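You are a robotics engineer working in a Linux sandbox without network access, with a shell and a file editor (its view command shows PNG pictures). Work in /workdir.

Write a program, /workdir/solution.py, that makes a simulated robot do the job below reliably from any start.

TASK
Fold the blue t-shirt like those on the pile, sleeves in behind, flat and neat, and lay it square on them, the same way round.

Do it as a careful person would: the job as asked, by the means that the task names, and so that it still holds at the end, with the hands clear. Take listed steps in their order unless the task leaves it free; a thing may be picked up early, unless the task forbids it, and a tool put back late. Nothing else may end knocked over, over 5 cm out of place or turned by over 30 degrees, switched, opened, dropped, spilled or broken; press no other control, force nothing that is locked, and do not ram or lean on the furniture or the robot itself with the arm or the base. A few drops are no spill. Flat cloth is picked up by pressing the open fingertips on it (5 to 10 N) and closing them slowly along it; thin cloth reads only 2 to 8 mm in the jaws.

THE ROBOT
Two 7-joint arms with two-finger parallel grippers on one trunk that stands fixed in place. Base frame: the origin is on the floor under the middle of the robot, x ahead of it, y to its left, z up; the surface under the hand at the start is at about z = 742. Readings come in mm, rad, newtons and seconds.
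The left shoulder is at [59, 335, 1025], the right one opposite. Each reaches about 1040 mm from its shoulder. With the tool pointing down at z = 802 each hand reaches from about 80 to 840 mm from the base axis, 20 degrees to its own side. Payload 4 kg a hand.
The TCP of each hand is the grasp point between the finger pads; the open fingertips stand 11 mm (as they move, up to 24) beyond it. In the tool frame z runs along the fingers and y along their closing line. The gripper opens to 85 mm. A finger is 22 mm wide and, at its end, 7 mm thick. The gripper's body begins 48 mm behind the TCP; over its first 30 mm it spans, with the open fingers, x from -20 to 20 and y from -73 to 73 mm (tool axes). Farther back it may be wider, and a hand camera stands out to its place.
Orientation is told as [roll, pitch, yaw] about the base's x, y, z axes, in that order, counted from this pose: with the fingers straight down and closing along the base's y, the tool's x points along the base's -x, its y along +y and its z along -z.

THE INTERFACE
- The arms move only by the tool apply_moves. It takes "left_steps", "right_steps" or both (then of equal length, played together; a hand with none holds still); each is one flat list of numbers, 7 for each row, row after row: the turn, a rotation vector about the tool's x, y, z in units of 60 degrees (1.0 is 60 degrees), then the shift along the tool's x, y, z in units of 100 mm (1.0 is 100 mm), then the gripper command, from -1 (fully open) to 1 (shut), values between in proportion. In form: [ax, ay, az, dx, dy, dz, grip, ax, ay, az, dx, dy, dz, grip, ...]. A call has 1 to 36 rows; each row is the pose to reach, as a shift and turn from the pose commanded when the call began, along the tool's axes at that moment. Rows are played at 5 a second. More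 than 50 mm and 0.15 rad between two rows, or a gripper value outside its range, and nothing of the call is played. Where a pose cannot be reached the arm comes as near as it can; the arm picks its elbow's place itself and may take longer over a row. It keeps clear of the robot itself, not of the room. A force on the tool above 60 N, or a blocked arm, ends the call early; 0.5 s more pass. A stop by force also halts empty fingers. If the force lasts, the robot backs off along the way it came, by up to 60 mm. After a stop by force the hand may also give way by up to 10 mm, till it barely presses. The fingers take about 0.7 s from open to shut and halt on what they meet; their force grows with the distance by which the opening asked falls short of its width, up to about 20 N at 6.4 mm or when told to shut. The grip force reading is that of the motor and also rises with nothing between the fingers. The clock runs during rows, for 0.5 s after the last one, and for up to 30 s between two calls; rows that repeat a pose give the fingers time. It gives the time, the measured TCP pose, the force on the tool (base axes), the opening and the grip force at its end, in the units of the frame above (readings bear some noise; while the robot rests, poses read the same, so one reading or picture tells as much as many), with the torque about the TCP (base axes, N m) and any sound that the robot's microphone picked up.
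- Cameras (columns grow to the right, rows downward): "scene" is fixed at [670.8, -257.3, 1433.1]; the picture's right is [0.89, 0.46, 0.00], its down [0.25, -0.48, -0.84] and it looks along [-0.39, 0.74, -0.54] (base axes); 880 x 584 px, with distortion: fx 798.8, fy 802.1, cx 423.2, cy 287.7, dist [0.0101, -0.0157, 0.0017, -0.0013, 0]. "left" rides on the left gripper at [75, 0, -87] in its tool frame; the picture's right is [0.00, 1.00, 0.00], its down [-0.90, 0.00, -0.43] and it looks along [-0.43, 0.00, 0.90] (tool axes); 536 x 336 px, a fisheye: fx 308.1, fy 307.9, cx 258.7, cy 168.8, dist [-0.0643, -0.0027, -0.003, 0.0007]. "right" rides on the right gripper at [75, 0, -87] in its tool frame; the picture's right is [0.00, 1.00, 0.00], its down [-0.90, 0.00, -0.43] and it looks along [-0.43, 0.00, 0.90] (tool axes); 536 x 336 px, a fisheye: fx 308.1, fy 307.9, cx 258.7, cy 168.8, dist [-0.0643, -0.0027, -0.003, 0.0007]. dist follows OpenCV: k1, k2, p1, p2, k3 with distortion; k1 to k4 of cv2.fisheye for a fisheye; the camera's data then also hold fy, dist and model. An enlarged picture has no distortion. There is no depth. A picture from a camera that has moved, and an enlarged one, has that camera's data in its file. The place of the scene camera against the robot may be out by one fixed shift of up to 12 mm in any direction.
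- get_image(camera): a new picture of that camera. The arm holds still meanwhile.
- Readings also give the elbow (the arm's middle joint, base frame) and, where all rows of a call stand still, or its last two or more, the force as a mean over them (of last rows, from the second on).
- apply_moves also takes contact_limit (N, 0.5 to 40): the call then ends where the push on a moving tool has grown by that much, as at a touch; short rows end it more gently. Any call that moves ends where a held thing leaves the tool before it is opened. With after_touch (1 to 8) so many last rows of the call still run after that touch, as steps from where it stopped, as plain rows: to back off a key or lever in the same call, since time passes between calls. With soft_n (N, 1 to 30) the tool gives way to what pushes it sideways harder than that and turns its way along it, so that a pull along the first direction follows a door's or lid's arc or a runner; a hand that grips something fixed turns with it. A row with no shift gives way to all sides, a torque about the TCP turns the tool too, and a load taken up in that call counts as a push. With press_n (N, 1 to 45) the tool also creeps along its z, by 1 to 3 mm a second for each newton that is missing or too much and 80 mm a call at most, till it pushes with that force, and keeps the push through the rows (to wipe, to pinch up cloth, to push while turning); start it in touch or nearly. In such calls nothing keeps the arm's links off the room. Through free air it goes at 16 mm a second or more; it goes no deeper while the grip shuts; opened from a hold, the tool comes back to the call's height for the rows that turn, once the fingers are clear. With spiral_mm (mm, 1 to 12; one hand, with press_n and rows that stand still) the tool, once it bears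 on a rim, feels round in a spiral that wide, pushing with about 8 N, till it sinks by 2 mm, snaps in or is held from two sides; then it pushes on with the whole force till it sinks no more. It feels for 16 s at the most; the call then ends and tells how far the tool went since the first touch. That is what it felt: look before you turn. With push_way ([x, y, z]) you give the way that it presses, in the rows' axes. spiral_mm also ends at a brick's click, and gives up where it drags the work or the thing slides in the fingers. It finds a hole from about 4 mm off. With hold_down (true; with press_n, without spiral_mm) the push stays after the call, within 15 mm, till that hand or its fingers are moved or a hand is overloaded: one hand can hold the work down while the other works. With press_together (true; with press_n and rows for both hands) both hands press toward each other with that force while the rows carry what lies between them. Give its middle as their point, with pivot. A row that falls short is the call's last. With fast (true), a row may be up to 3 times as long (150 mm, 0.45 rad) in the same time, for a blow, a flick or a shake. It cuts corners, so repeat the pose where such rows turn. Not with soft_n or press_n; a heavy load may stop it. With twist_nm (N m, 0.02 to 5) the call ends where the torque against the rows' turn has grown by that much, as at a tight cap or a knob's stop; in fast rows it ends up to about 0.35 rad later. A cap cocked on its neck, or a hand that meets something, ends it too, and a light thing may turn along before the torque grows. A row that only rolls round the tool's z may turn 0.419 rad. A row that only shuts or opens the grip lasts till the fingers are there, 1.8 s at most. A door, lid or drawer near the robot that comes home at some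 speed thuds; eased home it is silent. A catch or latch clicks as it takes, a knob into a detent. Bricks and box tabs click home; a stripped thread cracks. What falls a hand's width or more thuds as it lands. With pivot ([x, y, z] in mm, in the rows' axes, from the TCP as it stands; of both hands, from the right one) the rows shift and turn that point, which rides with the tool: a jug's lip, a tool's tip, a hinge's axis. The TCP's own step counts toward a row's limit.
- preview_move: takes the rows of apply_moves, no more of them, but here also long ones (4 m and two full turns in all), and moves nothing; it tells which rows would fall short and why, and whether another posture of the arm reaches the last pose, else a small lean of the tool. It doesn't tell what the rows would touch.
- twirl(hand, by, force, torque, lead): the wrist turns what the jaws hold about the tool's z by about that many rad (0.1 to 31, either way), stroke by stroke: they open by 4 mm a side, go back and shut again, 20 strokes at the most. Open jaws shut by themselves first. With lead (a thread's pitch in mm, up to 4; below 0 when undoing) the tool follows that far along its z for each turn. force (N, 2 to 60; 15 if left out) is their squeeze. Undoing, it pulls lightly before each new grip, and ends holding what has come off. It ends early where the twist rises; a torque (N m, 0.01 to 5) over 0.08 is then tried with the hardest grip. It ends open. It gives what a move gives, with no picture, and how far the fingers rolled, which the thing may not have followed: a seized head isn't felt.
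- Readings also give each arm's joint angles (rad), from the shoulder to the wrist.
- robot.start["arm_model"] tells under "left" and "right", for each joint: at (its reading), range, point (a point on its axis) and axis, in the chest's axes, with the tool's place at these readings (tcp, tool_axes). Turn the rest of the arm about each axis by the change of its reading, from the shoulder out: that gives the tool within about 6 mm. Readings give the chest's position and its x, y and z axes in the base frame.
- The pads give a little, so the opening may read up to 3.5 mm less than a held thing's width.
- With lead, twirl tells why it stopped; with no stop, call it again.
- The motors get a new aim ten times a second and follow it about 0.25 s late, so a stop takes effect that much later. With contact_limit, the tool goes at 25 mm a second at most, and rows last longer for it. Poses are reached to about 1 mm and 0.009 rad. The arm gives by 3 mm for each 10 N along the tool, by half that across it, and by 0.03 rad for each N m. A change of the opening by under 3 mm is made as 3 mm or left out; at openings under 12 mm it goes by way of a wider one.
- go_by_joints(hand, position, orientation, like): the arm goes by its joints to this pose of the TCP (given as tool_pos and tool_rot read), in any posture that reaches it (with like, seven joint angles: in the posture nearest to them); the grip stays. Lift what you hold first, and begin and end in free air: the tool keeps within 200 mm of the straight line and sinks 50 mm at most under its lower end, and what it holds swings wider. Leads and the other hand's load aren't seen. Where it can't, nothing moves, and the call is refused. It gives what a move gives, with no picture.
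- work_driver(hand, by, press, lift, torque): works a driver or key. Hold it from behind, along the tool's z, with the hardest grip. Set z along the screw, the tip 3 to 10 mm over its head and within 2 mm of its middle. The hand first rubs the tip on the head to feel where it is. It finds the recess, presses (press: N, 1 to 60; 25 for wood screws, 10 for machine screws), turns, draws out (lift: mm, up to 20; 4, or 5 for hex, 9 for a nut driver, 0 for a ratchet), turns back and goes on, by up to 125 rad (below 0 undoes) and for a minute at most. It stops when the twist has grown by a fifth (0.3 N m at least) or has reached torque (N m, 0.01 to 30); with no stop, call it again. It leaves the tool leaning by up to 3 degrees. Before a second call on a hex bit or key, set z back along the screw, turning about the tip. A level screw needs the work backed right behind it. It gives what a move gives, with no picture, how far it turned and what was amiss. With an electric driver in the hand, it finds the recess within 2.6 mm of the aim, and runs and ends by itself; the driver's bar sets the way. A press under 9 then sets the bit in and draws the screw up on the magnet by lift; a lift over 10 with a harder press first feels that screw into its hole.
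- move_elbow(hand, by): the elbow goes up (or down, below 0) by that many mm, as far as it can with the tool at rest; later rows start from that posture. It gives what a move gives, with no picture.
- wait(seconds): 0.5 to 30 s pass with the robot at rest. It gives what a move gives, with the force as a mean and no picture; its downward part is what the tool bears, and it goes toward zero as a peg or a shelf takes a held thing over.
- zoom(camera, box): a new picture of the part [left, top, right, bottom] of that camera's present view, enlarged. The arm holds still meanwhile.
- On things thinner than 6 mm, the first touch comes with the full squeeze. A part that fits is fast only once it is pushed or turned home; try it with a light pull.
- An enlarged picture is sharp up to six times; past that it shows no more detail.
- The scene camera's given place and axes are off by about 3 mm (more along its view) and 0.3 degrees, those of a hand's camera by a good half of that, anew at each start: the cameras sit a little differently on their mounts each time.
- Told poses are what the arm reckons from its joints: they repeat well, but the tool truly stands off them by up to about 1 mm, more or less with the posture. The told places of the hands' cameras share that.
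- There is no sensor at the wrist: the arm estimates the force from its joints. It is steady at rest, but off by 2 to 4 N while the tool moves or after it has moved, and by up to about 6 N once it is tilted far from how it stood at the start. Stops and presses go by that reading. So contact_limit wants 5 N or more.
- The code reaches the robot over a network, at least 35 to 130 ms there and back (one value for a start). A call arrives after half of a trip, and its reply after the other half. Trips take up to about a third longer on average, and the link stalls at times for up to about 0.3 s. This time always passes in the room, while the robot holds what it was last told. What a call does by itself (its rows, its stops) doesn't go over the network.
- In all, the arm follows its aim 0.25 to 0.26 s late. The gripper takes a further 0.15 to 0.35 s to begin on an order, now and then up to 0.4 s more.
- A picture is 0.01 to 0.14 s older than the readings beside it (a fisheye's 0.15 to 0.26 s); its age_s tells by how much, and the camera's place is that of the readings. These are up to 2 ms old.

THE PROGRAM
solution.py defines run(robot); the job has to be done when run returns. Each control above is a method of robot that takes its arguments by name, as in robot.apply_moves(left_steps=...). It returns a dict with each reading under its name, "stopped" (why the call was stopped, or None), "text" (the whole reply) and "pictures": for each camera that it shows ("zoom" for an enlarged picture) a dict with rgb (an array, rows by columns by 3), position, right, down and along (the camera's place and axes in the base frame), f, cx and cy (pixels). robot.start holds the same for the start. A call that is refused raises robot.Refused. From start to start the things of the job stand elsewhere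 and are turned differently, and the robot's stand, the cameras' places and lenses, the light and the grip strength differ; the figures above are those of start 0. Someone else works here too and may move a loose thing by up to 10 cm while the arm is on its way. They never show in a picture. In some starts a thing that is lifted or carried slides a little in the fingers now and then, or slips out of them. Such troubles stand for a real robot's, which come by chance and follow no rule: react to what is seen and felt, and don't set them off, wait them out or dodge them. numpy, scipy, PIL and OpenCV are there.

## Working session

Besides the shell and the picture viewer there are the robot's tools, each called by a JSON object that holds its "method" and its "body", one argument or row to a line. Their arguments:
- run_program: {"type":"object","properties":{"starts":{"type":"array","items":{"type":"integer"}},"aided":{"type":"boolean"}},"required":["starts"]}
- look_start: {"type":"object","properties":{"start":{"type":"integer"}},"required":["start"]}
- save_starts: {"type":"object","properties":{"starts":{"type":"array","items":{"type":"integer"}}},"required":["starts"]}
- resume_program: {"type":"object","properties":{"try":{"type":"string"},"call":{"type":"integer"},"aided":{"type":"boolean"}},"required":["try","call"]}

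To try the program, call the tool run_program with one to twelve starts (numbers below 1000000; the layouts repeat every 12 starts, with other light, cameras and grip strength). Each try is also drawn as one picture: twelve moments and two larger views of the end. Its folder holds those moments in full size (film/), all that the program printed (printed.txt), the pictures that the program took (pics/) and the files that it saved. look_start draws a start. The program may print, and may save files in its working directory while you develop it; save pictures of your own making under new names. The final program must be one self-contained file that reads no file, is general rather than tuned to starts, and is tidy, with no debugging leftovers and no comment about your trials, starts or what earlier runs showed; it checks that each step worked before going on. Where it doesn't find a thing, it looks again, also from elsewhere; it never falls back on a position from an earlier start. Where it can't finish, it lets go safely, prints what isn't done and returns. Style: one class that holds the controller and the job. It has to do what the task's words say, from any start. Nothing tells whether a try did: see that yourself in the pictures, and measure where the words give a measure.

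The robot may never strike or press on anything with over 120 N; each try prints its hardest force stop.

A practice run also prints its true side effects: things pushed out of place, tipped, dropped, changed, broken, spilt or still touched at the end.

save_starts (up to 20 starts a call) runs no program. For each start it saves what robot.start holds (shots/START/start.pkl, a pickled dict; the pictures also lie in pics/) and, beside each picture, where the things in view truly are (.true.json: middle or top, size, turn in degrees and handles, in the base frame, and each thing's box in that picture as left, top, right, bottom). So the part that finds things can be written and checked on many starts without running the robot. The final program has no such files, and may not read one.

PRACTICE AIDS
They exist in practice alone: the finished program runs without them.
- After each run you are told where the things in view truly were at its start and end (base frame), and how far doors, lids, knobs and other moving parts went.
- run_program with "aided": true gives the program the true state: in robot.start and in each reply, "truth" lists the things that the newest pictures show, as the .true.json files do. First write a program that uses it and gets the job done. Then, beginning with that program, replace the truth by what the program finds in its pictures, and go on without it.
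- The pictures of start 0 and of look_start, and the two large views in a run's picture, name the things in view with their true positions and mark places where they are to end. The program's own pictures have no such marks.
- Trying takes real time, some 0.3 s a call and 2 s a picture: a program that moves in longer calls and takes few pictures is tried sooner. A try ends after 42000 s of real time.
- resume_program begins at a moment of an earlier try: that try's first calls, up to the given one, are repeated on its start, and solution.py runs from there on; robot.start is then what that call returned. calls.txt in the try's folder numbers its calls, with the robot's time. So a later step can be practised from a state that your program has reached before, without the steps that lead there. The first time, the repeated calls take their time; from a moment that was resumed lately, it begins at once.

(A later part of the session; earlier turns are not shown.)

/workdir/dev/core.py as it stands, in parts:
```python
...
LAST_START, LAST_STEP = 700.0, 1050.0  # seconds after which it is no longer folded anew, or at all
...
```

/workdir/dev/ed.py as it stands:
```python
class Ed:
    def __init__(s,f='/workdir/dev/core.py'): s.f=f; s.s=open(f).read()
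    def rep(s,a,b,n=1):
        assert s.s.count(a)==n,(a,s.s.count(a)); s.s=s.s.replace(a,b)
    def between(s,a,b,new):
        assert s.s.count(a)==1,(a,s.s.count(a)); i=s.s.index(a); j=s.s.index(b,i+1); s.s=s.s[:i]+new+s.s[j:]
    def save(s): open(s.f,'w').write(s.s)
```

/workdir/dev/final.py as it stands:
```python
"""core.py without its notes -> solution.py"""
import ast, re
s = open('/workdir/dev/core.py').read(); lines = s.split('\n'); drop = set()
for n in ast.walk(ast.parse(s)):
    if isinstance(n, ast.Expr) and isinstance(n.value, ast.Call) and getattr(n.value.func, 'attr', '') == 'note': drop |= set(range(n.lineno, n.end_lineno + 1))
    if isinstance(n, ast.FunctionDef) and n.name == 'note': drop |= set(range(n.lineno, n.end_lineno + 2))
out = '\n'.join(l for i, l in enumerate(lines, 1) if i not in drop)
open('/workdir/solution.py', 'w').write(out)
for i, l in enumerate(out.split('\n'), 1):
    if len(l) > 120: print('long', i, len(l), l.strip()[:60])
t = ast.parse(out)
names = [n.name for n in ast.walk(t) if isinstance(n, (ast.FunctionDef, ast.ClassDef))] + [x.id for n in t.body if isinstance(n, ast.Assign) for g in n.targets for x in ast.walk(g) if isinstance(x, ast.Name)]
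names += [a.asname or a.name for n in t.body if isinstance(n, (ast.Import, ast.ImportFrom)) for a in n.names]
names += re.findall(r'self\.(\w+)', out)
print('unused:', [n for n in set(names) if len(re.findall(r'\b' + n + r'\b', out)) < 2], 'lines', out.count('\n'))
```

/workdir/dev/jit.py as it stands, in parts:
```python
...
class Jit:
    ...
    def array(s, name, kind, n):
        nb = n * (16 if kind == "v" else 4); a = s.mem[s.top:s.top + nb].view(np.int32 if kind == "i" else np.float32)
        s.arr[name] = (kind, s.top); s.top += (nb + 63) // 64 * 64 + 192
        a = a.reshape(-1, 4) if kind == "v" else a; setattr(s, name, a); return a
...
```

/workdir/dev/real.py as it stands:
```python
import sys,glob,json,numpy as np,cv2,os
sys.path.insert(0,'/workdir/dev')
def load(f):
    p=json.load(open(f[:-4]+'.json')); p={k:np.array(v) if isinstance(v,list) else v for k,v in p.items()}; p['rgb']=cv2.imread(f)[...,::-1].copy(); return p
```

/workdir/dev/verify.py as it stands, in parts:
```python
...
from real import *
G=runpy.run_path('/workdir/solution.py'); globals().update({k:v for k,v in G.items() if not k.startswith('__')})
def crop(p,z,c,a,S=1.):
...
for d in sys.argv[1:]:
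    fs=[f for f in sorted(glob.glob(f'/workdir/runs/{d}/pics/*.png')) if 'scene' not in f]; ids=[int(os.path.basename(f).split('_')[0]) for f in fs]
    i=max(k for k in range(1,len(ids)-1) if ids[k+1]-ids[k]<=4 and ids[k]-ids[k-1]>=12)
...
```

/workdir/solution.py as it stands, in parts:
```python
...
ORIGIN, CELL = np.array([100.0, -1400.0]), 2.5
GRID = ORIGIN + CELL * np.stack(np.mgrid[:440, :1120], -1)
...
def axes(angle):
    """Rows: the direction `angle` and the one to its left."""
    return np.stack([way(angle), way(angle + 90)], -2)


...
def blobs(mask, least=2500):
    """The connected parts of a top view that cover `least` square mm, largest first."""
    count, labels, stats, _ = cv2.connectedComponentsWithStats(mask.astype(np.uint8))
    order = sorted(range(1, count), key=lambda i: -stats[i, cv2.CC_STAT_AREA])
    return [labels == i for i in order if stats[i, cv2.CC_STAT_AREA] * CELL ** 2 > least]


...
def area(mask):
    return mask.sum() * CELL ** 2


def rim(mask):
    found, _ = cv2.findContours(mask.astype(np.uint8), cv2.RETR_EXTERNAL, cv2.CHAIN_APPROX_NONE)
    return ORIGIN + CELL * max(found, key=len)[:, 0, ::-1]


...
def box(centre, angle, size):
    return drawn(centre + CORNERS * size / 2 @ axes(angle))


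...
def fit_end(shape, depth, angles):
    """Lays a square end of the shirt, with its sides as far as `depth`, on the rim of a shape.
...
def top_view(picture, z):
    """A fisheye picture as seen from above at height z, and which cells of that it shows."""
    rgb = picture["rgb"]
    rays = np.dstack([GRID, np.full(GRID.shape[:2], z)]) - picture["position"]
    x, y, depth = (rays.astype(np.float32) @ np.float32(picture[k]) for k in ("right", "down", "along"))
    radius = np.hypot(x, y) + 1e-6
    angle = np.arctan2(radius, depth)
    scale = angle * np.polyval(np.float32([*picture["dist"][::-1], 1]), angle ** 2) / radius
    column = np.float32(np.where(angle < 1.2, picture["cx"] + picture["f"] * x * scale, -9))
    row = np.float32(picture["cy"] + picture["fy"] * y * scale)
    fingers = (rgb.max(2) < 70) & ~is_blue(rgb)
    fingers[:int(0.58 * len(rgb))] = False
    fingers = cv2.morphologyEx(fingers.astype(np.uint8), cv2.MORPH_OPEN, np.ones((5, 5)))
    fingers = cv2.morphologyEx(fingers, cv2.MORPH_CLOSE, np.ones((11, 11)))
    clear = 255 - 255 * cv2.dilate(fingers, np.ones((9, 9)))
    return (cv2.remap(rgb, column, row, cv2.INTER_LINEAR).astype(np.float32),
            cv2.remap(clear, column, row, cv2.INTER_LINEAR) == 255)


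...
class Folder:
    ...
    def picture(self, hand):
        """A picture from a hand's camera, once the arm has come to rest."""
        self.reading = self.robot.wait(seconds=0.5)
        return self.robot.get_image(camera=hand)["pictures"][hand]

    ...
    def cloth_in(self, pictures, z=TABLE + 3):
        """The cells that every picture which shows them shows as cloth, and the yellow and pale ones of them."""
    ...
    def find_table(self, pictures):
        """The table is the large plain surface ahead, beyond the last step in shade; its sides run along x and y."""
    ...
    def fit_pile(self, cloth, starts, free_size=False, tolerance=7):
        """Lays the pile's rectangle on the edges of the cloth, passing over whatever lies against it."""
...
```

View /workdir/v/s.png

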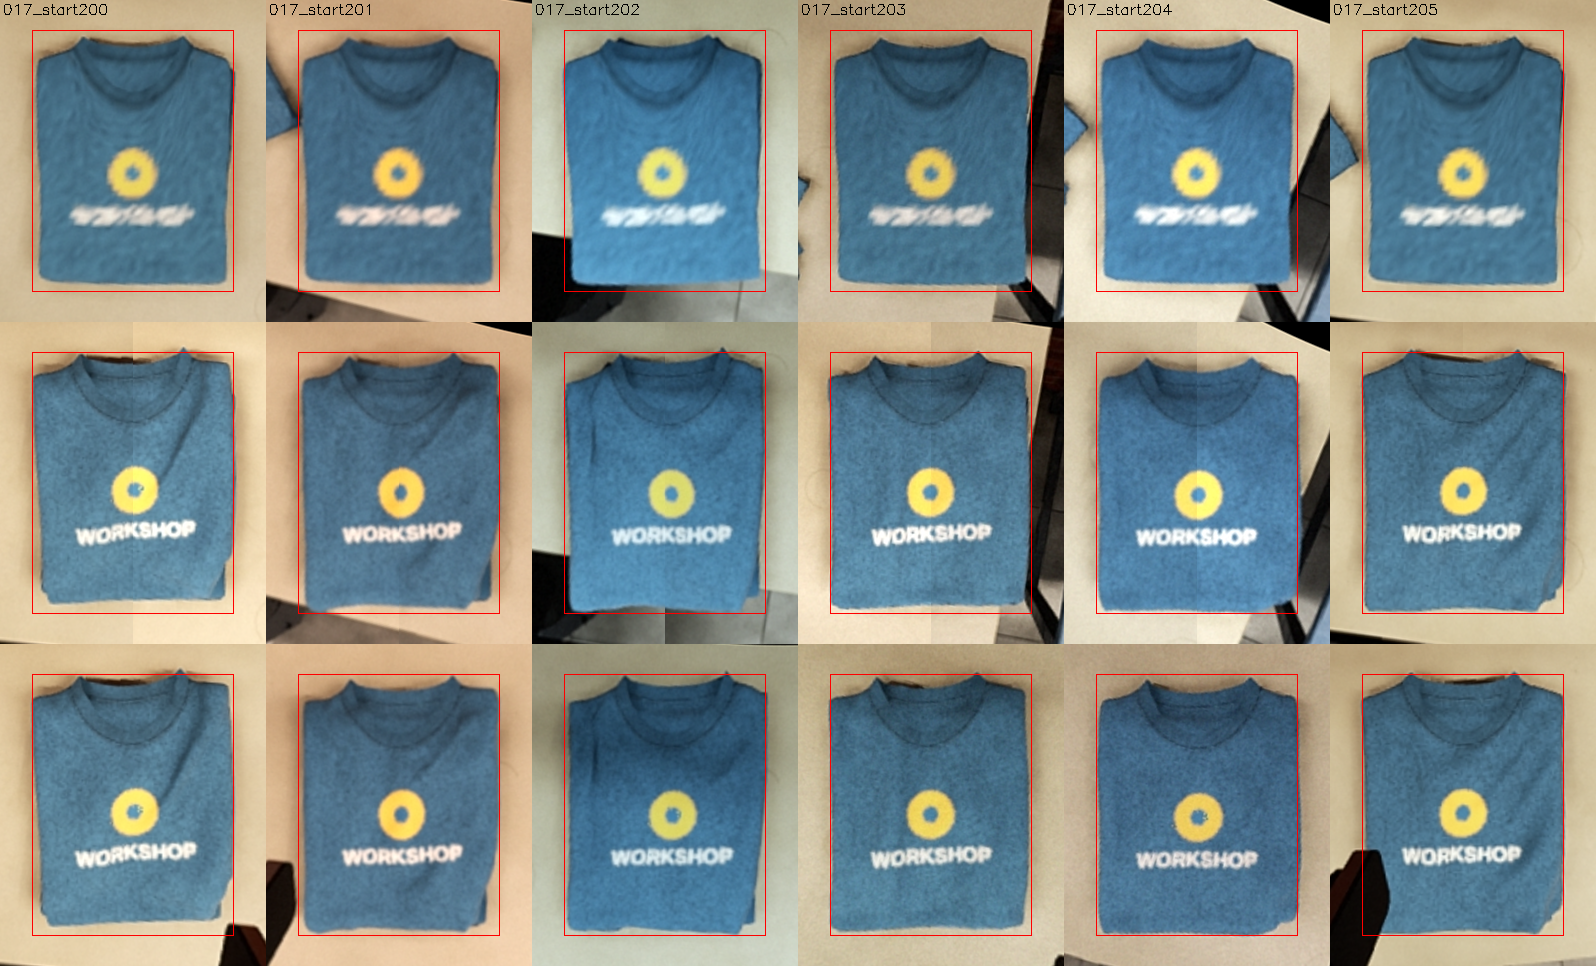

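```bash
cd /workdir; cat runs/017_start205/printed.txt; python3 - <<'E'
import cv2,glob,numpy as np
f=sorted(glob.glob('/workdir/runs/017_start201/film/*'))[-1]; a=cv2.imread(f); print(a.shape)
b=cv2.imread('/workdir/runs/017_start205/film.png')[:600]
a=cv2.resize(a[130:420,0:420],None,fx=2,fy=2,interpolation=cv2.INTER_CUBIC)
im=np.zeros((600+a.shape[0],1280,3),np.uint8); im[:600]=b; im[600:,:a.shape[1]]=a
cv2.imwrite('/workdir/v/s.png',im)
E
```

```text
Setback: stopped in row 1 (left hand): the held thing left the tool; the commanded pose is now the measured one
(400, 640, 3)
```

View /workdir/v/s.png

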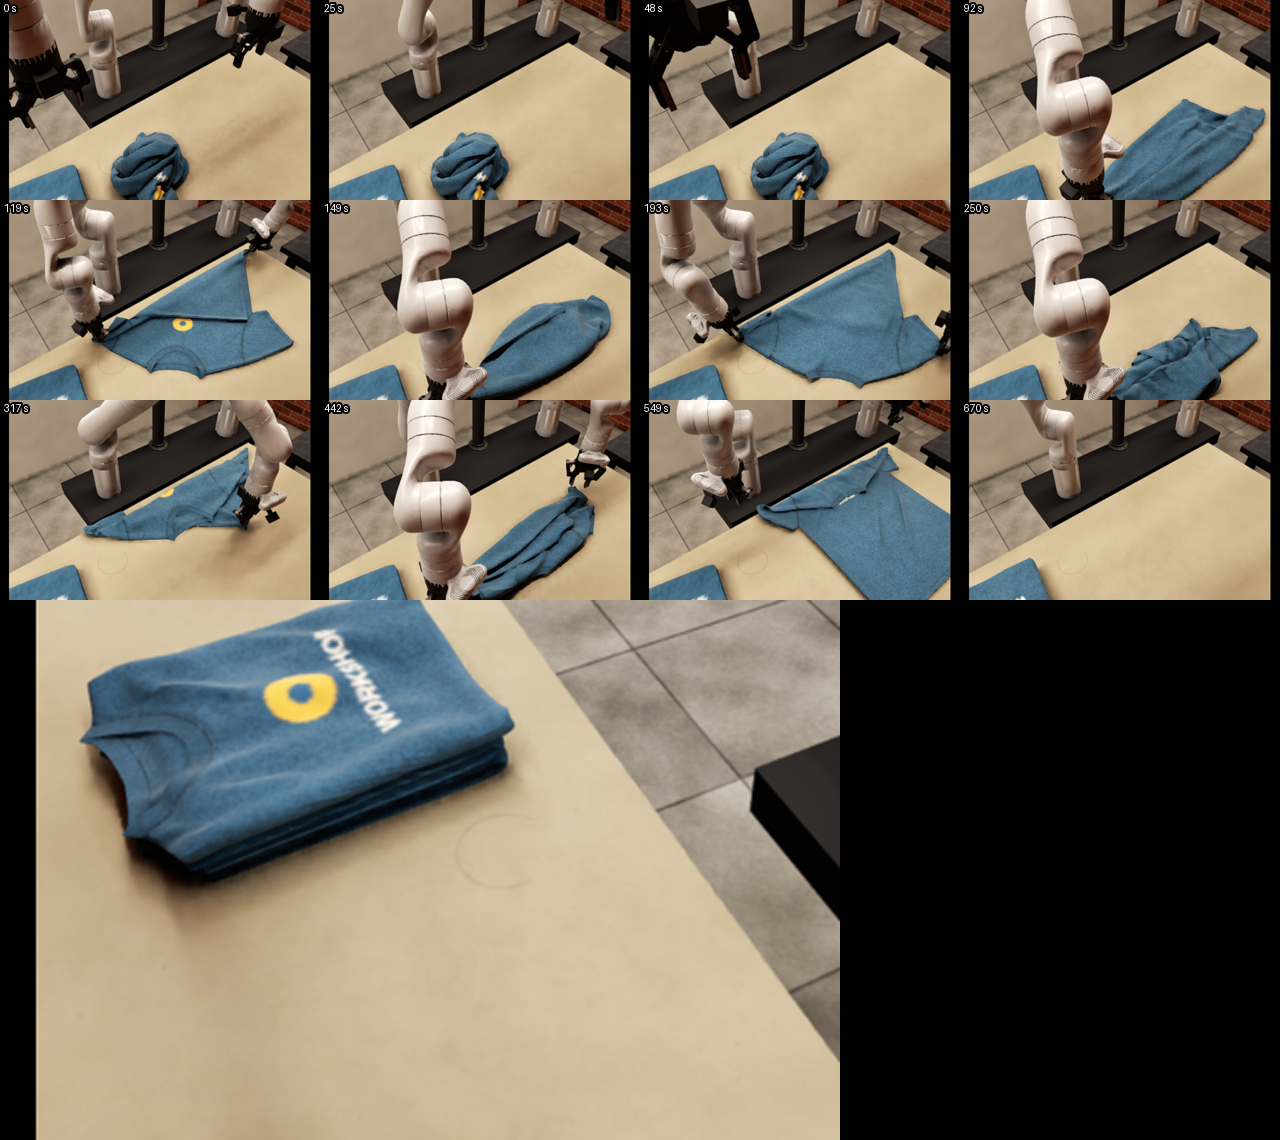

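```bash
cd /workdir; cat > dev/seq.py <<'E'
"""seq.py RUN... : top views of the looks at the shirt (pairs of pictures) of unaided runs -> v/s.png"""
import sys,glob,runpy,types; sys.path.insert(0,'/workdir/dev')
from real import *
G=runpy.run_path('/workdir/solution.py'); globals().update({k:v for k,v in G.items() if not k.startswith('__')})
rows=[]; n=int(os.environ.get('N',10)); W=1600//n; H=W*4//5
for d in sys.argv[1:]:
    fs=[f for f in sorted(glob.glob(f'/workdir/runs/{d}/pics/*.png'),key=lambda f:int(os.path.basename(f).split('_')[0])) if 'scene' not in f and '000_' not in f]; ids=[int(os.path.basename(f).split('_')[0]) for f in fs]
    T=[float(l.split()[1]) for l in open(f'/workdir/runs/{d}/calls.txt') if 'get_image' in l]; ims=[]; k=6
    while k<len(fs):
        g=[k,k+1] if k+1<len(fs) and ids[k+1]-ids[k]<=4 else [k]; k=g[-1]+1
        if len(g)==1 and not os.environ.get('ALL'): continue
        ps=[load(fs[i]) for i in g]; vs=[top_view(p,745) for p in ps]; w=[s[...,None]*(1e3 if i==0 else 1.) for i,(v,s) in enumerate(vs)]
        im=(sum(v*x for (v,s),x in zip(vs,w))/(sum(w)+1e-6)).astype(np.uint8)[...,::-1]; c=int((np.mean([p['position'][1] for p in ps])-ORIGIN[1])/CELL)
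        im=cv2.resize(im[20:340,c-200:c+200][::-1,::-1],(W,H),interpolation=cv2.INTER_AREA).copy(); cv2.putText(im,f"{d.split('start')[1]} {T[g[0]]:.0f}",(2,12),0,.45,(0,0,255)); ims.append(im)
    ims+=[ims[0]*0]*(-len(ims)%n); rows+=[np.hstack(ims[i:i+n]) for i in range(0,len(ims),n)]
cv2.imwrite('/workdir/v/s.png',np.vstack(rows))
E
N=8 python3 dev/seq.py 017_start20{0,1,3,4,5}
```

```text
(no output)
```

View /workdir/v/s.png

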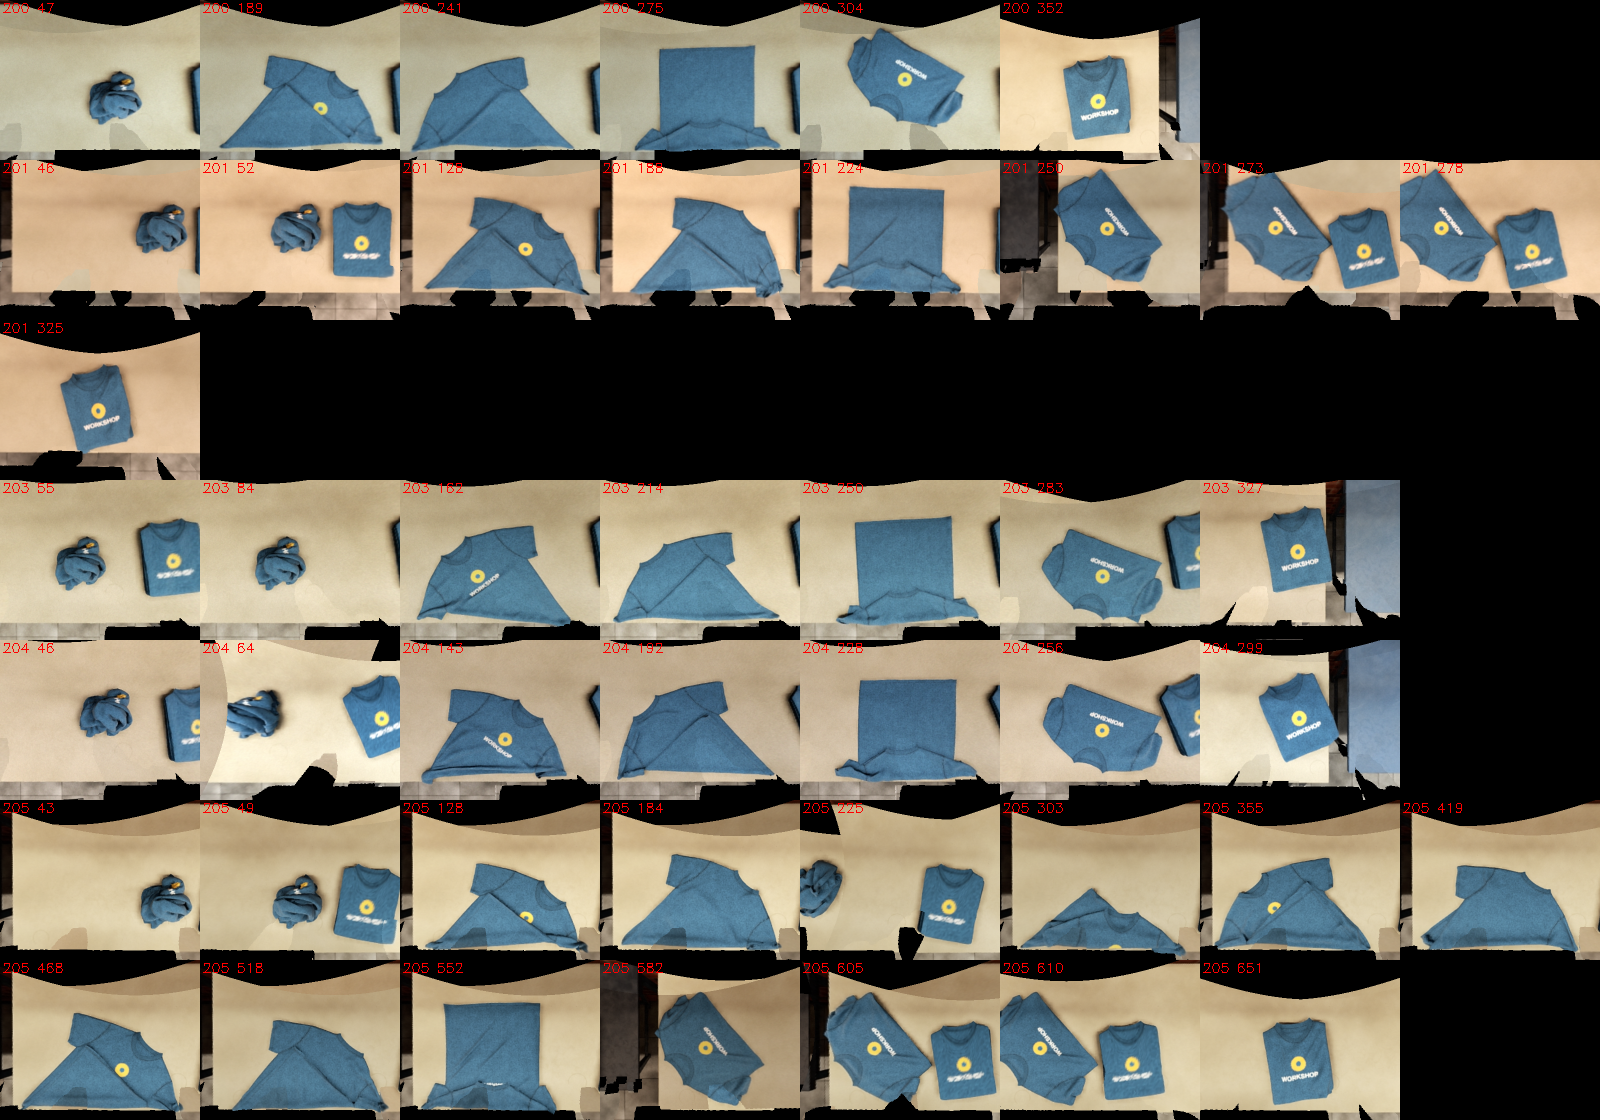

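```bash
cd /workdir; cat > /tmp/tri.py <<'E'
import sys,glob,runpy,types; sys.path.insert(0,'/workdir/dev')
from real import *
G=runpy.run_path('/workdir/solution.py'); globals().update({k:v for k,v in G.items() if not k.startswith('__')})
H={0:(530,30,7),1:(437,-744,-10),2:(428,-248,6),3:(549,146,-20),4:(626,-512,-20),5:(579,155,-1),6:(556,-334,2),7:(518,-572,18),8:(462,-347,6),9:(553,-707,0),10:(631,-270,-1),11:(564,156,7)}
for d in sys.argv[1:]:
    fs=[f for f in sorted(glob.glob(f'/workdir/runs/{d}/pics/*.png'),key=lambda f:int(os.path.basename(f).split('_')[0])) if 'scene' not in f and '000_' not in f]; ids=[int(os.path.basename(f).split('_')[0]) for f in fs]
    T=[float(l.split()[1]) for l in open(f'/workdir/runs/{d}/calls.txt') if 'get_image' in l]; k=6
    F=Folder(types.SimpleNamespace(start={'chest position':[0,0,1025]})); F.find_table([load(f) for f in fs[:4]])
    while k<len(fs):
        g=[k,k+1] if k+1<len(fs) and ids[k+1]-ids[k]<=4 else [k]; k=g[-1]+1
        if len(g)==1: continue
        cloth,ring,pale=F.cloth_in([load(fs[i]) for i in g]); shape=blobs(cloth)[0]
        if area(shape)<125e3: continue
        points=rim(shape); apex=points[np.argmax(points[:,0])]; ends=[points[np.argmax(points@(-0.5,s))] for s in (1,-1)]; hem,sleeve=sorted(ends,key=lambda p:np.linalg.norm(p-apex)); n=np.linalg.norm
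        print(d,T[g[0]],'area',int(area(shape)/1e3),'ring',int(area(ring&shape)),'h',apex[0]-(hem[0]+sleeve[0])/2,'base %.0f as %.0f ah %.0f'%(n(hem-sleeve),n(apex-sleeve),n(apex-hem)),'miss %.1f'%fit_end(shape,342,range(150,211,10))[3])
E
python3 /tmp/tri.py 017_start20{0,1,2,3,4,5}; awk '$2>180 && $2<230' runs/017_start205/calls.txt | cut -c1-140
```

```text
017_start200 188.9 area 219 ring 2656 h 442.5 base 803 as 690 ah 524 miss 14.6
017_start200 240.6 area 216 ring 0 h 458.75 base 805 as 722 ah 517 miss 14.5
017_start200 275.4 area 258 ring 0 h 508.75 base 718 as 785 ah 518 miss 1.8
017_start200 304.4 area 176 ring 2937 h 326.25 base 549 as 560 ah 292 miss 11.5
017_start201 127.6 area 221 ring 2850 h 461.25 base 806 as 717 ah 521 miss 15.0
017_start201 188.3 area 223 ring 0 h 457.5 base 740 as 656 ah 532 miss 14.8
017_start201 223.7 area 249 ring 0 h 502.5 base 673 as 718 ah 518 miss 1.8
017_start201 249.8 area 172 ring 3368 h 360.0 base 478 as 478 ah 390 miss 16.7
017_start201 273.0 area 170 ring 3543 h 343.75 base 476 as 459 ah 380 miss 20.3
017_start201 277.8 area 172 ring 3043 h 358.75 base 476 as 478 ah 388 miss 19.9
017_start202 112.5 area 195 ring 0 h 447.5 base 738 as 660 ah 513 miss 13.7
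017_start202 148.3 area 248 ring 0 h 513.75 base 670 as 767 ah 529 miss 2.1
017_start202 178.2 area 179 ring 3137 h 333.75 base 545 as 575 ah 297 miss 10.7
017_start202 196.8 area 178 ring 3137 h 318.75 base 552 as 568 ah 281 miss 10.7
017_start202 203.4 area 181 ring 2787 h 332.5 base 545 as 577 ah 299 miss 10.4
017_start203 162.5 area 235 ring 2731 h 473.75 base 763 as 734 ah 522 miss 14.1
017_start203 214.5 area 216 ring 0 h 426.25 base 813 as 729 ah 474 miss 14.1
017_start203 250.1 area 258 ring 0 h 508.75 base 698 as 764 ah 518 miss 1.8
017_start203 283.0 area 177 ring 3212 h 253.75 base 601 as 542 ah 245 miss 11.0
017_start204 142.7 area 206 ring 2937 h 440.0 base 718 as 676 ah 495 miss 13.6
017_start204 192.1 area 223 ring 0 h 470.0 base 778 as 700 ah 532 miss 14.2
017_start204 228.3 area 252 ring 0 h 475.0 base 693 as 754 ah 489 miss 1.4
017_start204 256.1 area 176 ring 2993 h 298.75 base 580 as 570 ah 250 miss 12.1
017_start205 127.6 area 185 ring 2043 h 418.75 base 793 as 673 ah 491 miss 14.3
017_start205 183.8 area 222 ring 0 h 448.75 base 788 as 689 ah 518 miss 14.8
017_start205 354.6 area 213 ring 2181 h 440.0 base 773 as 700 ah 500 miss 15.0
017_start205 418.6 area 207 ring 0 h 388.75 base 778 as 702 ah 416 miss 14.6
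017_start205 468.4 area 222 ring 3218 h 465.0 base 795 as 697 ah 537 miss 14.2
017_start205 517.5 area 209 ring 0 h 440.0 base 773 as 686 ah 508 miss 14.3
017_start205 552.0 area 260 ring 0 h 523.75 base 658 as 735 ah 549 miss 2.4
017_start205 581.7 area 171 ring 3387 h 348.75 base 486 as 472 ah 381 miss 17.2
017_start205 604.6 area 167 ring 3612 h 347.5 base 481 as 471 ah 378 miss 17.9
017_start205 609.6 area 173 ring 3075 h 348.75 base 483 as 471 ah 381 miss 20.3
91 180.5 s apply_moves
92 182.7 s apply_moves
93 183.7 s wait
94 183.8 s get_image
95 185.5 s apply_moves
96 186.5 s wait
97 186.6 s get_image
98 190.1 s apply_moves
99 192.0 s apply_moves
100 193.0 s apply_moves
101 193.7 s apply_moves
102 200.7 s apply_moves
103 204.4 s apply_moves
104 205.2 s apply_moves
105 205.9 s apply_moves
106 206.7 s apply_moves
107 207.7 s apply_moves
108 209.0 s apply_moves
109 210.8 s apply_moves
110 214.4 s apply_moves
111 218.8 s apply_moves
112 221.4 s apply_moves
113 223.9 s apply_moves
114 224.9 s wait
115 225.0 s get_image
116 227.7 s apply_moves
117 228.7 s wait
118 228.8 s get_image
```

```bash
cd /workdir; python3 - <<'E'
import sys; sys.path.insert(0,'/workdir/dev')
from ed import Ed
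e=Ed()
e.rep("(hem[0] + sleeve[0]) / 2 < 400 or","(hem[0] + sleeve[0]) / 2 < 380 or")
e.rep("LAST_START, LAST_STEP = 700.0, 1050.0","LAST_START, LAST_STEP = 850.0, 1200.0")
e.rep("- self.size / 2).max() > 28:","- self.size / 2).max() > 23:")
e.save()
E
python3 dev/final.py; cp dev/core.py dev/core_v7.py; diff solution.py runs/017_start200/solution.py; OMP_NUM_THREADS=1 python3 dev/sim.py 2 limit=500; grep -v grasp sim/2/out.txt
```

```text
unused: ['__init__'] lines 1145
39c39
< LAST_START, LAST_STEP = 850.0, 1200.0  # seconds after which it is no longer folded anew, or at all
---
> LAST_START, LAST_STEP = 700.0, 1050.0  # seconds after which it is no longer folded anew, or at all
915c915
<         if (apex[0] - (hem[0] + sleeve[0]) / 2 < 380 or np.linalg.norm(hem - sleeve) < 670
---
>         if (apex[0] - (hem[0] + sleeve[0]) / 2 < 400 or np.linalg.norm(hem - sleeve) < 670
1062c1062
<         if (np.abs(outline).max(0) - self.size / 2).max() > 23:
---
>         if (np.abs(outline).max(0) - self.size / 2).max() > 28:
RESULT 2 OK t=185 awake=75 over(near,far,right,left)=[-5, -8, -20, 12] neck=[154, -17] up=0.97 top=72 pile=0/0 maxF=23 KB=7000 wall=33 warn: []  
RESULT 2 OK t=185 awake=75 over(near,far,right,left)=[-5, -8, -20, 12] neck=[154, -17] up=0.97 top=72 pile=0/0 maxF=23 KB=7000
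```

{"method": "run_program", "body": {
  "starts": [206,207,208,209,210,211]
}}

```text
start 206: the program ran to its end; ended at 290 s after 130 calls; force stops 0; side effects: none; picture: runs/018_start206/film.png
truly, at the start (base frame, mm): blue t-shirt middle [411.0, 185.0, 783.0], its own corners (two of the hem, then the upper outer ends) [[290.0, 262.0, 744.0], [416.0, 203.0, 743.0], [308.0, 132.0, 745.0], [363.0, 279.0, 743.0]], the middle of its top edge [544.0, 141.0, 751.0], 13% lying open; folded blue t-shirt middle [428.0, -248.0, 771.0], turned -84.0 degrees; folded blue t-shirt middle [433.0, -250.0, 751.0], turned -87.0 degrees
truly, at the end (base frame, mm): blue t-shirt middle [414.0, -251.0, 792.0], its own corners (two of the hem, then the upper outer ends) [[546.0, -195.0, 783.0], [538.0, -250.0, 783.0], [472.0, -175.0, 782.0], [471.0, -299.0, 791.0]], the middle of its top edge [598.0, -235.0, 783.0], 29% lying open

start 207: the program ran to its end; ended at 356 s after 175 calls; force stops 0; side effects: none; picture: runs/018_start207/film.png
truly, at the start (base frame, mm): blue t-shirt middle [512.0, 587.0, 783.0], its own corners (two of the hem, then the upper outer ends) [[383.0, 649.0, 744.0], [515.0, 606.0, 743.0], [416.0, 522.0, 745.0], [454.0, 675.0, 743.0]], the middle of its top edge [650.0, 559.0, 751.0], 13% lying open; folded blue t-shirt middle [549.0, 146.0, 771.0], turned -110.0 degrees; folded blue t-shirt middle [548.0, 146.0, 751.0], turned -113.0 degrees
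truly, at the end (base frame, mm): blue t-shirt middle [522.0, 154.0, 793.0], its own corners (two of the hem, then the upper outer ends) [[670.0, 167.0, 783.0], [648.0, 109.0, 783.0], [598.0, 197.0, 783.0], [544.0, 103.0, 797.0]], the middle of its top edge [704.0, 134.0, 783.0], 29% lying open
truly, parts that move: flat brown box lid flap turns from 90 (shut) to 0 (open) degrees: 0 at the start, 0 to 0 on the way, 0 at the end

start 208: the program ran to its end; ended at 372 s after 194 calls; force stops 0; side effects: none; picture: runs/018_start208/film.png
truly, at the start (base frame, mm): blue t-shirt middle [495.0, -110.0, 783.0], its own corners (two of the hem, then the upper outer ends) [[354.0, -84.0, 744.0], [493.0, -91.0, 743.0], [420.0, -198.0, 745.0], [416.0, -41.0, 743.0]], the middle of its top edge [636.0, -101.0, 751.0], 13% lying open; folded blue t-shirt middle [626.0, -512.0, 771.0], turned -110.0 degrees; folded blue t-shirt middle [625.0, -511.0, 751.0], turned -113.0 degrees
truly, at the end (base frame, mm): blue t-shirt middle [621.0, -508.0, 792.0], its own corners (two of the hem, then the upper outer ends) [[773.0, -529.0, 783.0], [755.0, -597.0, 783.0], [695.0, -480.0, 782.0], [657.0, -573.0, 790.0]], the middle of its top edge [789.0, -555.0, 784.0], 29% lying open

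start 209: the program ran to its end; ended at 371 s after 175 calls; force stops 0; side effects: none; picture: runs/018_start209/film.png
truly, at the start (base frame, mm): blue t-shirt middle [557.0, 566.0, 783.0], its own corners (two of the hem, then the upper outer ends) [[427.0, 626.0, 744.0], [560.0, 585.0, 743.0], [463.0, 500.0, 745.0], [498.0, 653.0, 743.0]], the middle of its top edge [696.0, 540.0, 751.0], 13% lying open; folded blue t-shirt middle [579.0, 155.0, 771.0], turned -91.0 degrees; folded blue t-shirt middle [585.0, 146.0, 751.0], turned -93.0 degrees
truly, at the end (base frame, mm): blue t-shirt middle [570.0, 149.0, 791.0], its own corners (two of the hem, then the upper outer ends) [[703.0, 197.0, 783.0], [719.0, 134.0, 783.0], [623.0, 216.0, 782.0], [619.0, 103.0, 791.0]], the middle of its top edge [752.0, 171.0, 783.0], 29% lying open
truly, parts that move: flat brown box lid flap turns from 90 (shut) to 0 (open) degrees: 0 at the start, 0 to 0 on the way, 0 at the end

start 210: the program ran to its end; ended at 307 s after 154 calls; force stops 0; side effects: none; picture: runs/018_start210/film.png
truly, at the start (base frame, mm): blue t-shirt middle [585.0, 144.0, 783.0], its own corners (two of the hem, then the upper outer ends) [[444.0, 169.0, 744.0], [583.0, 163.0, 743.0], [510.0, 56.0, 745.0], [506.0, 213.0, 743.0]], the middle of its top edge [726.0, 154.0, 751.0], 13% lying open; folded blue t-shirt middle [556.0, -334.0, 771.0], turned -88.0 degrees; folded blue t-shirt middle [561.0, -340.0, 751.0], turned -90.0 degrees
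truly, at the end (base frame, mm): blue t-shirt middle [542.0, -337.0, 793.0], its own corners (two of the hem, then the upper outer ends) [[682.0, -288.0, 783.0], [690.0, -349.0, 783.0], [603.0, -274.0, 783.0], [592.0, -387.0, 800.0]], the middle of its top edge [722.0, -306.0, 783.0], 28% lying open

start 211: the program ran to its end; ended at 332 s after 163 calls; force stops 0; side effects: none; picture: runs/018_start211/film.png
truly, at the start (base frame, mm): blue t-shirt middle [421.0, -10.0, 783.0], its own corners (two of the hem, then the upper outer ends) [[287.0, 40.0, 744.0], [422.0, 9.0, 743.0], [332.0, -83.0, 745.0], [356.0, 72.0, 743.0]], the middle of its top edge [561.0, -25.0, 751.0], 13% lying open; folded blue t-shirt middle [518.0, -572.0, 771.0], turned -72.0 degrees; folded blue t-shirt middle [522.0, -581.0, 751.0], turned -74.0 degrees
truly, at the end (base frame, mm): blue t-shirt middle [498.0, -569.0, 793.0], its own corners (two of the hem, then the upper outer ends) [[618.0, -503.0, 783.0], [633.0, -584.0, 782.0], [545.0, -508.0, 782.0], [565.0, -609.0, 791.0]], the middle of its top edge [678.0, -524.0, 783.0], 29% lying open
```

```bash
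cd /workdir; cat runs/018_*/printed.txt; python3 dev/verify.py 018_start2{06,07,08,09,10,11}
```

```text
018_start206 pile [ 428. -250.] 6.1 top 796.0 beyond 286x372: near,right [ 5. -4.] far,left [ 2. -2.] ring [-11.  -6.] turn 1.2 end pile [ 428. -250.] 6.1
018_start207 pile [ 520. -112.] 7.2 top 805.0 beyond 286x372: near,right [-13.   1.] far,left [9. 6.] ring [-1.  2.] turn 6.3 end pile [529. 153.] -11.2
018_start208 pile [ 653. -211.] 10.3 top 802.0 beyond 286x372: near,right [-12.   2.] far,left [-6. -2.] ring [-18.   1.] turn 2.1 end pile [ 634. -507.] -16.8
018_start209 pile [ 601. -117.] 12.3 top 799.0 beyond 286x372: near,right [-5.  7.] far,left [-1. -1.] ring [-15.  -7.] turn 3.4 end pile [583. 152.] 5.7
018_start210 pile [ 486. -342.] 7.8 top 812.0 beyond 286x372: near,right [-7.  2.] far,left [ 0. -7.] ring [-11.  -4.] turn 0.8 end pile [ 552. -331.] 9.1
018_start211 pile [ 466. -338.] 9.1 top 805.0 beyond 286x372: near,right [-9. -5.] far,left [-3. -0.] ring [-17.   8.] turn 1.1 end pile [ 507. -565.] 14.8
```

View /workdir/v/s.png

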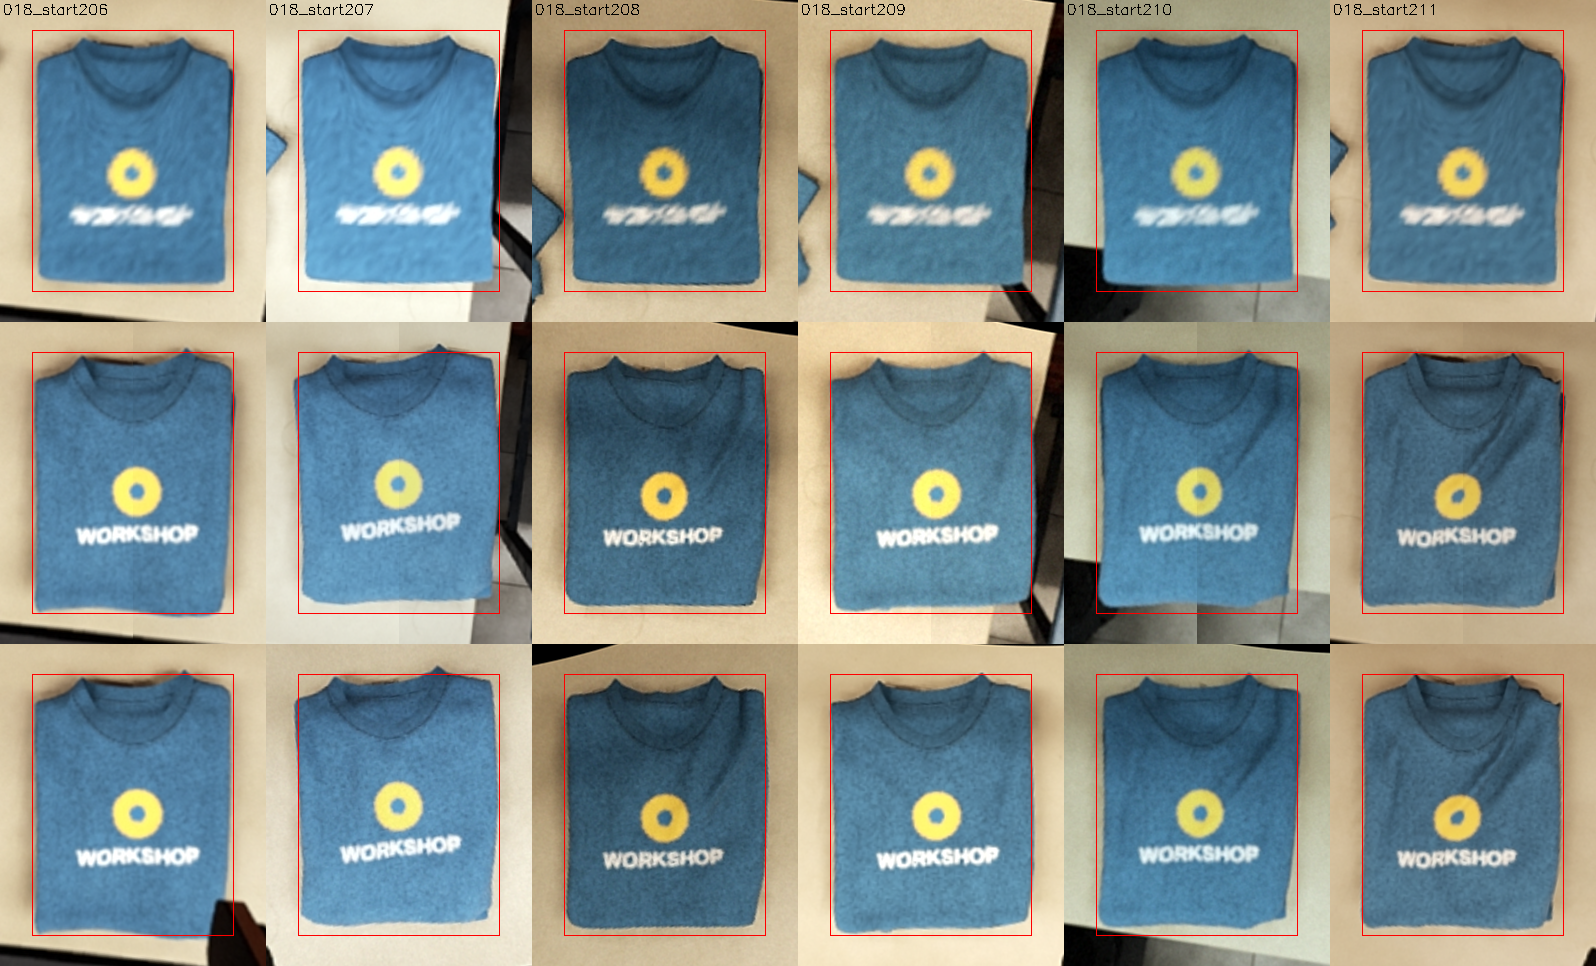

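```bash
cd /workdir; cat > dev/height.py <<'E'
"""height.py RUN... : stereo height map of the packet -> v/s.png"""
import sys,glob,runpy,types; sys.path.insert(0,'/workdir/dev')
from real import *
G=runpy.run_path('/workdir/solution.py'); globals().update({k:v for k,v in G.items() if not k.startswith('__')})
from scipy.ndimage import gaussian_filter as gf, median_filter
S=2.
u,v=np.mgrid[200:-200:-S,160:-160:-S]
def crop(p,z,c,a):
    P=np.dstack([c+np.dstack([u,v])@axes(a),np.full(u.shape,z)])-p['position']
    x,y,d=(P@p[k] for k in('right','down','along')); r=np.hypot(x,y)+1e-9; t=np.arctan2(r,d); s=t*np.polyval([*p['dist'][::-1],1],t**2)/r
    return cv2.remap(p['rgb'].astype(np.float32),np.float32(p['cx']+p['f']*x*s),np.float32(p['cy']+p['fy']*y*s),cv2.INTER_CUBIC)
def hmap(a,b,P,A):
    zs=np.arange(772,835,1.5); C=[]
    for z in zs:
        x,y=(np.log(crop(p,z,P,A).sum(2).clip(0)+20) for p in(a,b)); x,y=(gf(i,.7)-gf(i,2.5) for i in(x,y))
        C.append(gf(x*y,5)/np.sqrt(gf(x*x,5)*gf(y*y,5)))
    C=np.array(C); return median_filter(zs[C.argmax(0)],5),C.max(0)
cols=[]
for d in sys.argv[1:]:
    fs=[f for f in sorted(glob.glob(f'/workdir/runs/{d}/pics/*.png')) if 'scene' not in f]; ids=[int(os.path.basename(f).split('_')[0]) for f in fs]
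    i=max(k for k in range(1,len(ids)-1) if ids[k+1]-ids[k]<=4 and ids[k]-ids[k-1]>=12)
    F=Folder(types.SimpleNamespace(start={'chest position':[0,0,1025]})); F.top=779; F.size=np.array([353.,273.])
    pre,a,b=(load(fs[k]) for k in (i-1,i,i+1))
    F.table=box(pre['position'][:2]+(-30,0),0,(700,640)); cloth,ring,pale=F.cloth_in([pre],773); c=min((GRID[x].mean(0) for x in blobs(ring,2000)),key=lambda c:abs(c[1]-a['position'][1]/2-b['position'][1]/2))
    F.fit_pile(cloth,[(*c,t) for t in(-30,0,30)],tolerance=11); P,A=F.pile,F.pile_angle
    H,q=hmap(a,b,P,A); H-=781; m=(abs(u)<155)&(abs(v)<115)
    print(d,os.path.basename(fs[i]),os.path.basename(fs[i+1]),'pct 5/50/95/99',np.percentile(H[m],[5,50,95,99]).round(),'std %.1f q %.2f'%(H[m].std(),np.median(q[m])))
    im=np.vstack([crop(a,802,P,A).clip(0,255).astype(np.uint8)[...,::-1],cv2.applyColorMap((H/45*255).clip(0,255).astype(np.uint8),cv2.COLORMAP_TURBO)]); im=cv2.resize(im,None,fx=1.65,fy=1.65); cv2.putText(im,d,(2,14),0,.5,(0,0,0)); cols.append(im)
cols+=[cols[0]*0]*(-len(cols)%6); cv2.imwrite('/workdir/v/s.png',np.vstack([np.hstack(cols[i:i+6]) for i in range(0,len(cols),6)]))
E
python3 dev/height.py 017_start20{0,1,2,3,4,5} 018_start2{06,07,08,09,10,11}
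```

```text
017_start200 198_right.png 201_right.png pct 5/50/95/99 [15. 24. 33. 42.] std 6.4 q 0.90
017_start201 192_right.png 195_right.png pct 5/50/95/99 [10. 21. 32. 34.] std 6.5 q 0.92
017_start202 152_right.png 155_right.png pct 5/50/95/99 [ 9. 18. 32. 34.] std 7.1 q 0.91
017_start203 194_right.png 197_right.png pct 5/50/95/99 [ 9. 20. 27. 30.] std 5.6 q 0.90
017_start204 176_right.png 179_right.png pct 5/50/95/99 [ 2. 14. 21. 28.] std 6.1 q 0.90
017_start205 366_right.png 369_right.png pct 5/50/95/99 [ 9. 20. 28. 33.] std 5.6 q 0.95
018_start206 157_right.png 161_right.png pct 5/50/95/99 [ 8. 15. 22. 27.] std 4.4 q 0.95
018_start207 199_right.png 202_right.png pct 5/50/95/99 [12. 22. 30. 42.] std 6.2 q 0.95
018_start208 220_right.png 223_right.png pct 5/50/95/99 [12. 20. 27. 28.] std 4.6 q 0.88
018_start209 192_right.png 195_right.png pct 5/50/95/99 [ 8. 16. 27. 28.] std 5.3 q 0.86
018_start210 177_right.png 180_right.png pct 5/50/95/99 [18. 28. 40. 44.] std 6.6 q 0.89
018_start211 186_right.png 189_right.png pct 5/50/95/99 [15. 24. 32. 36.] std 5.2 q 0.94
```

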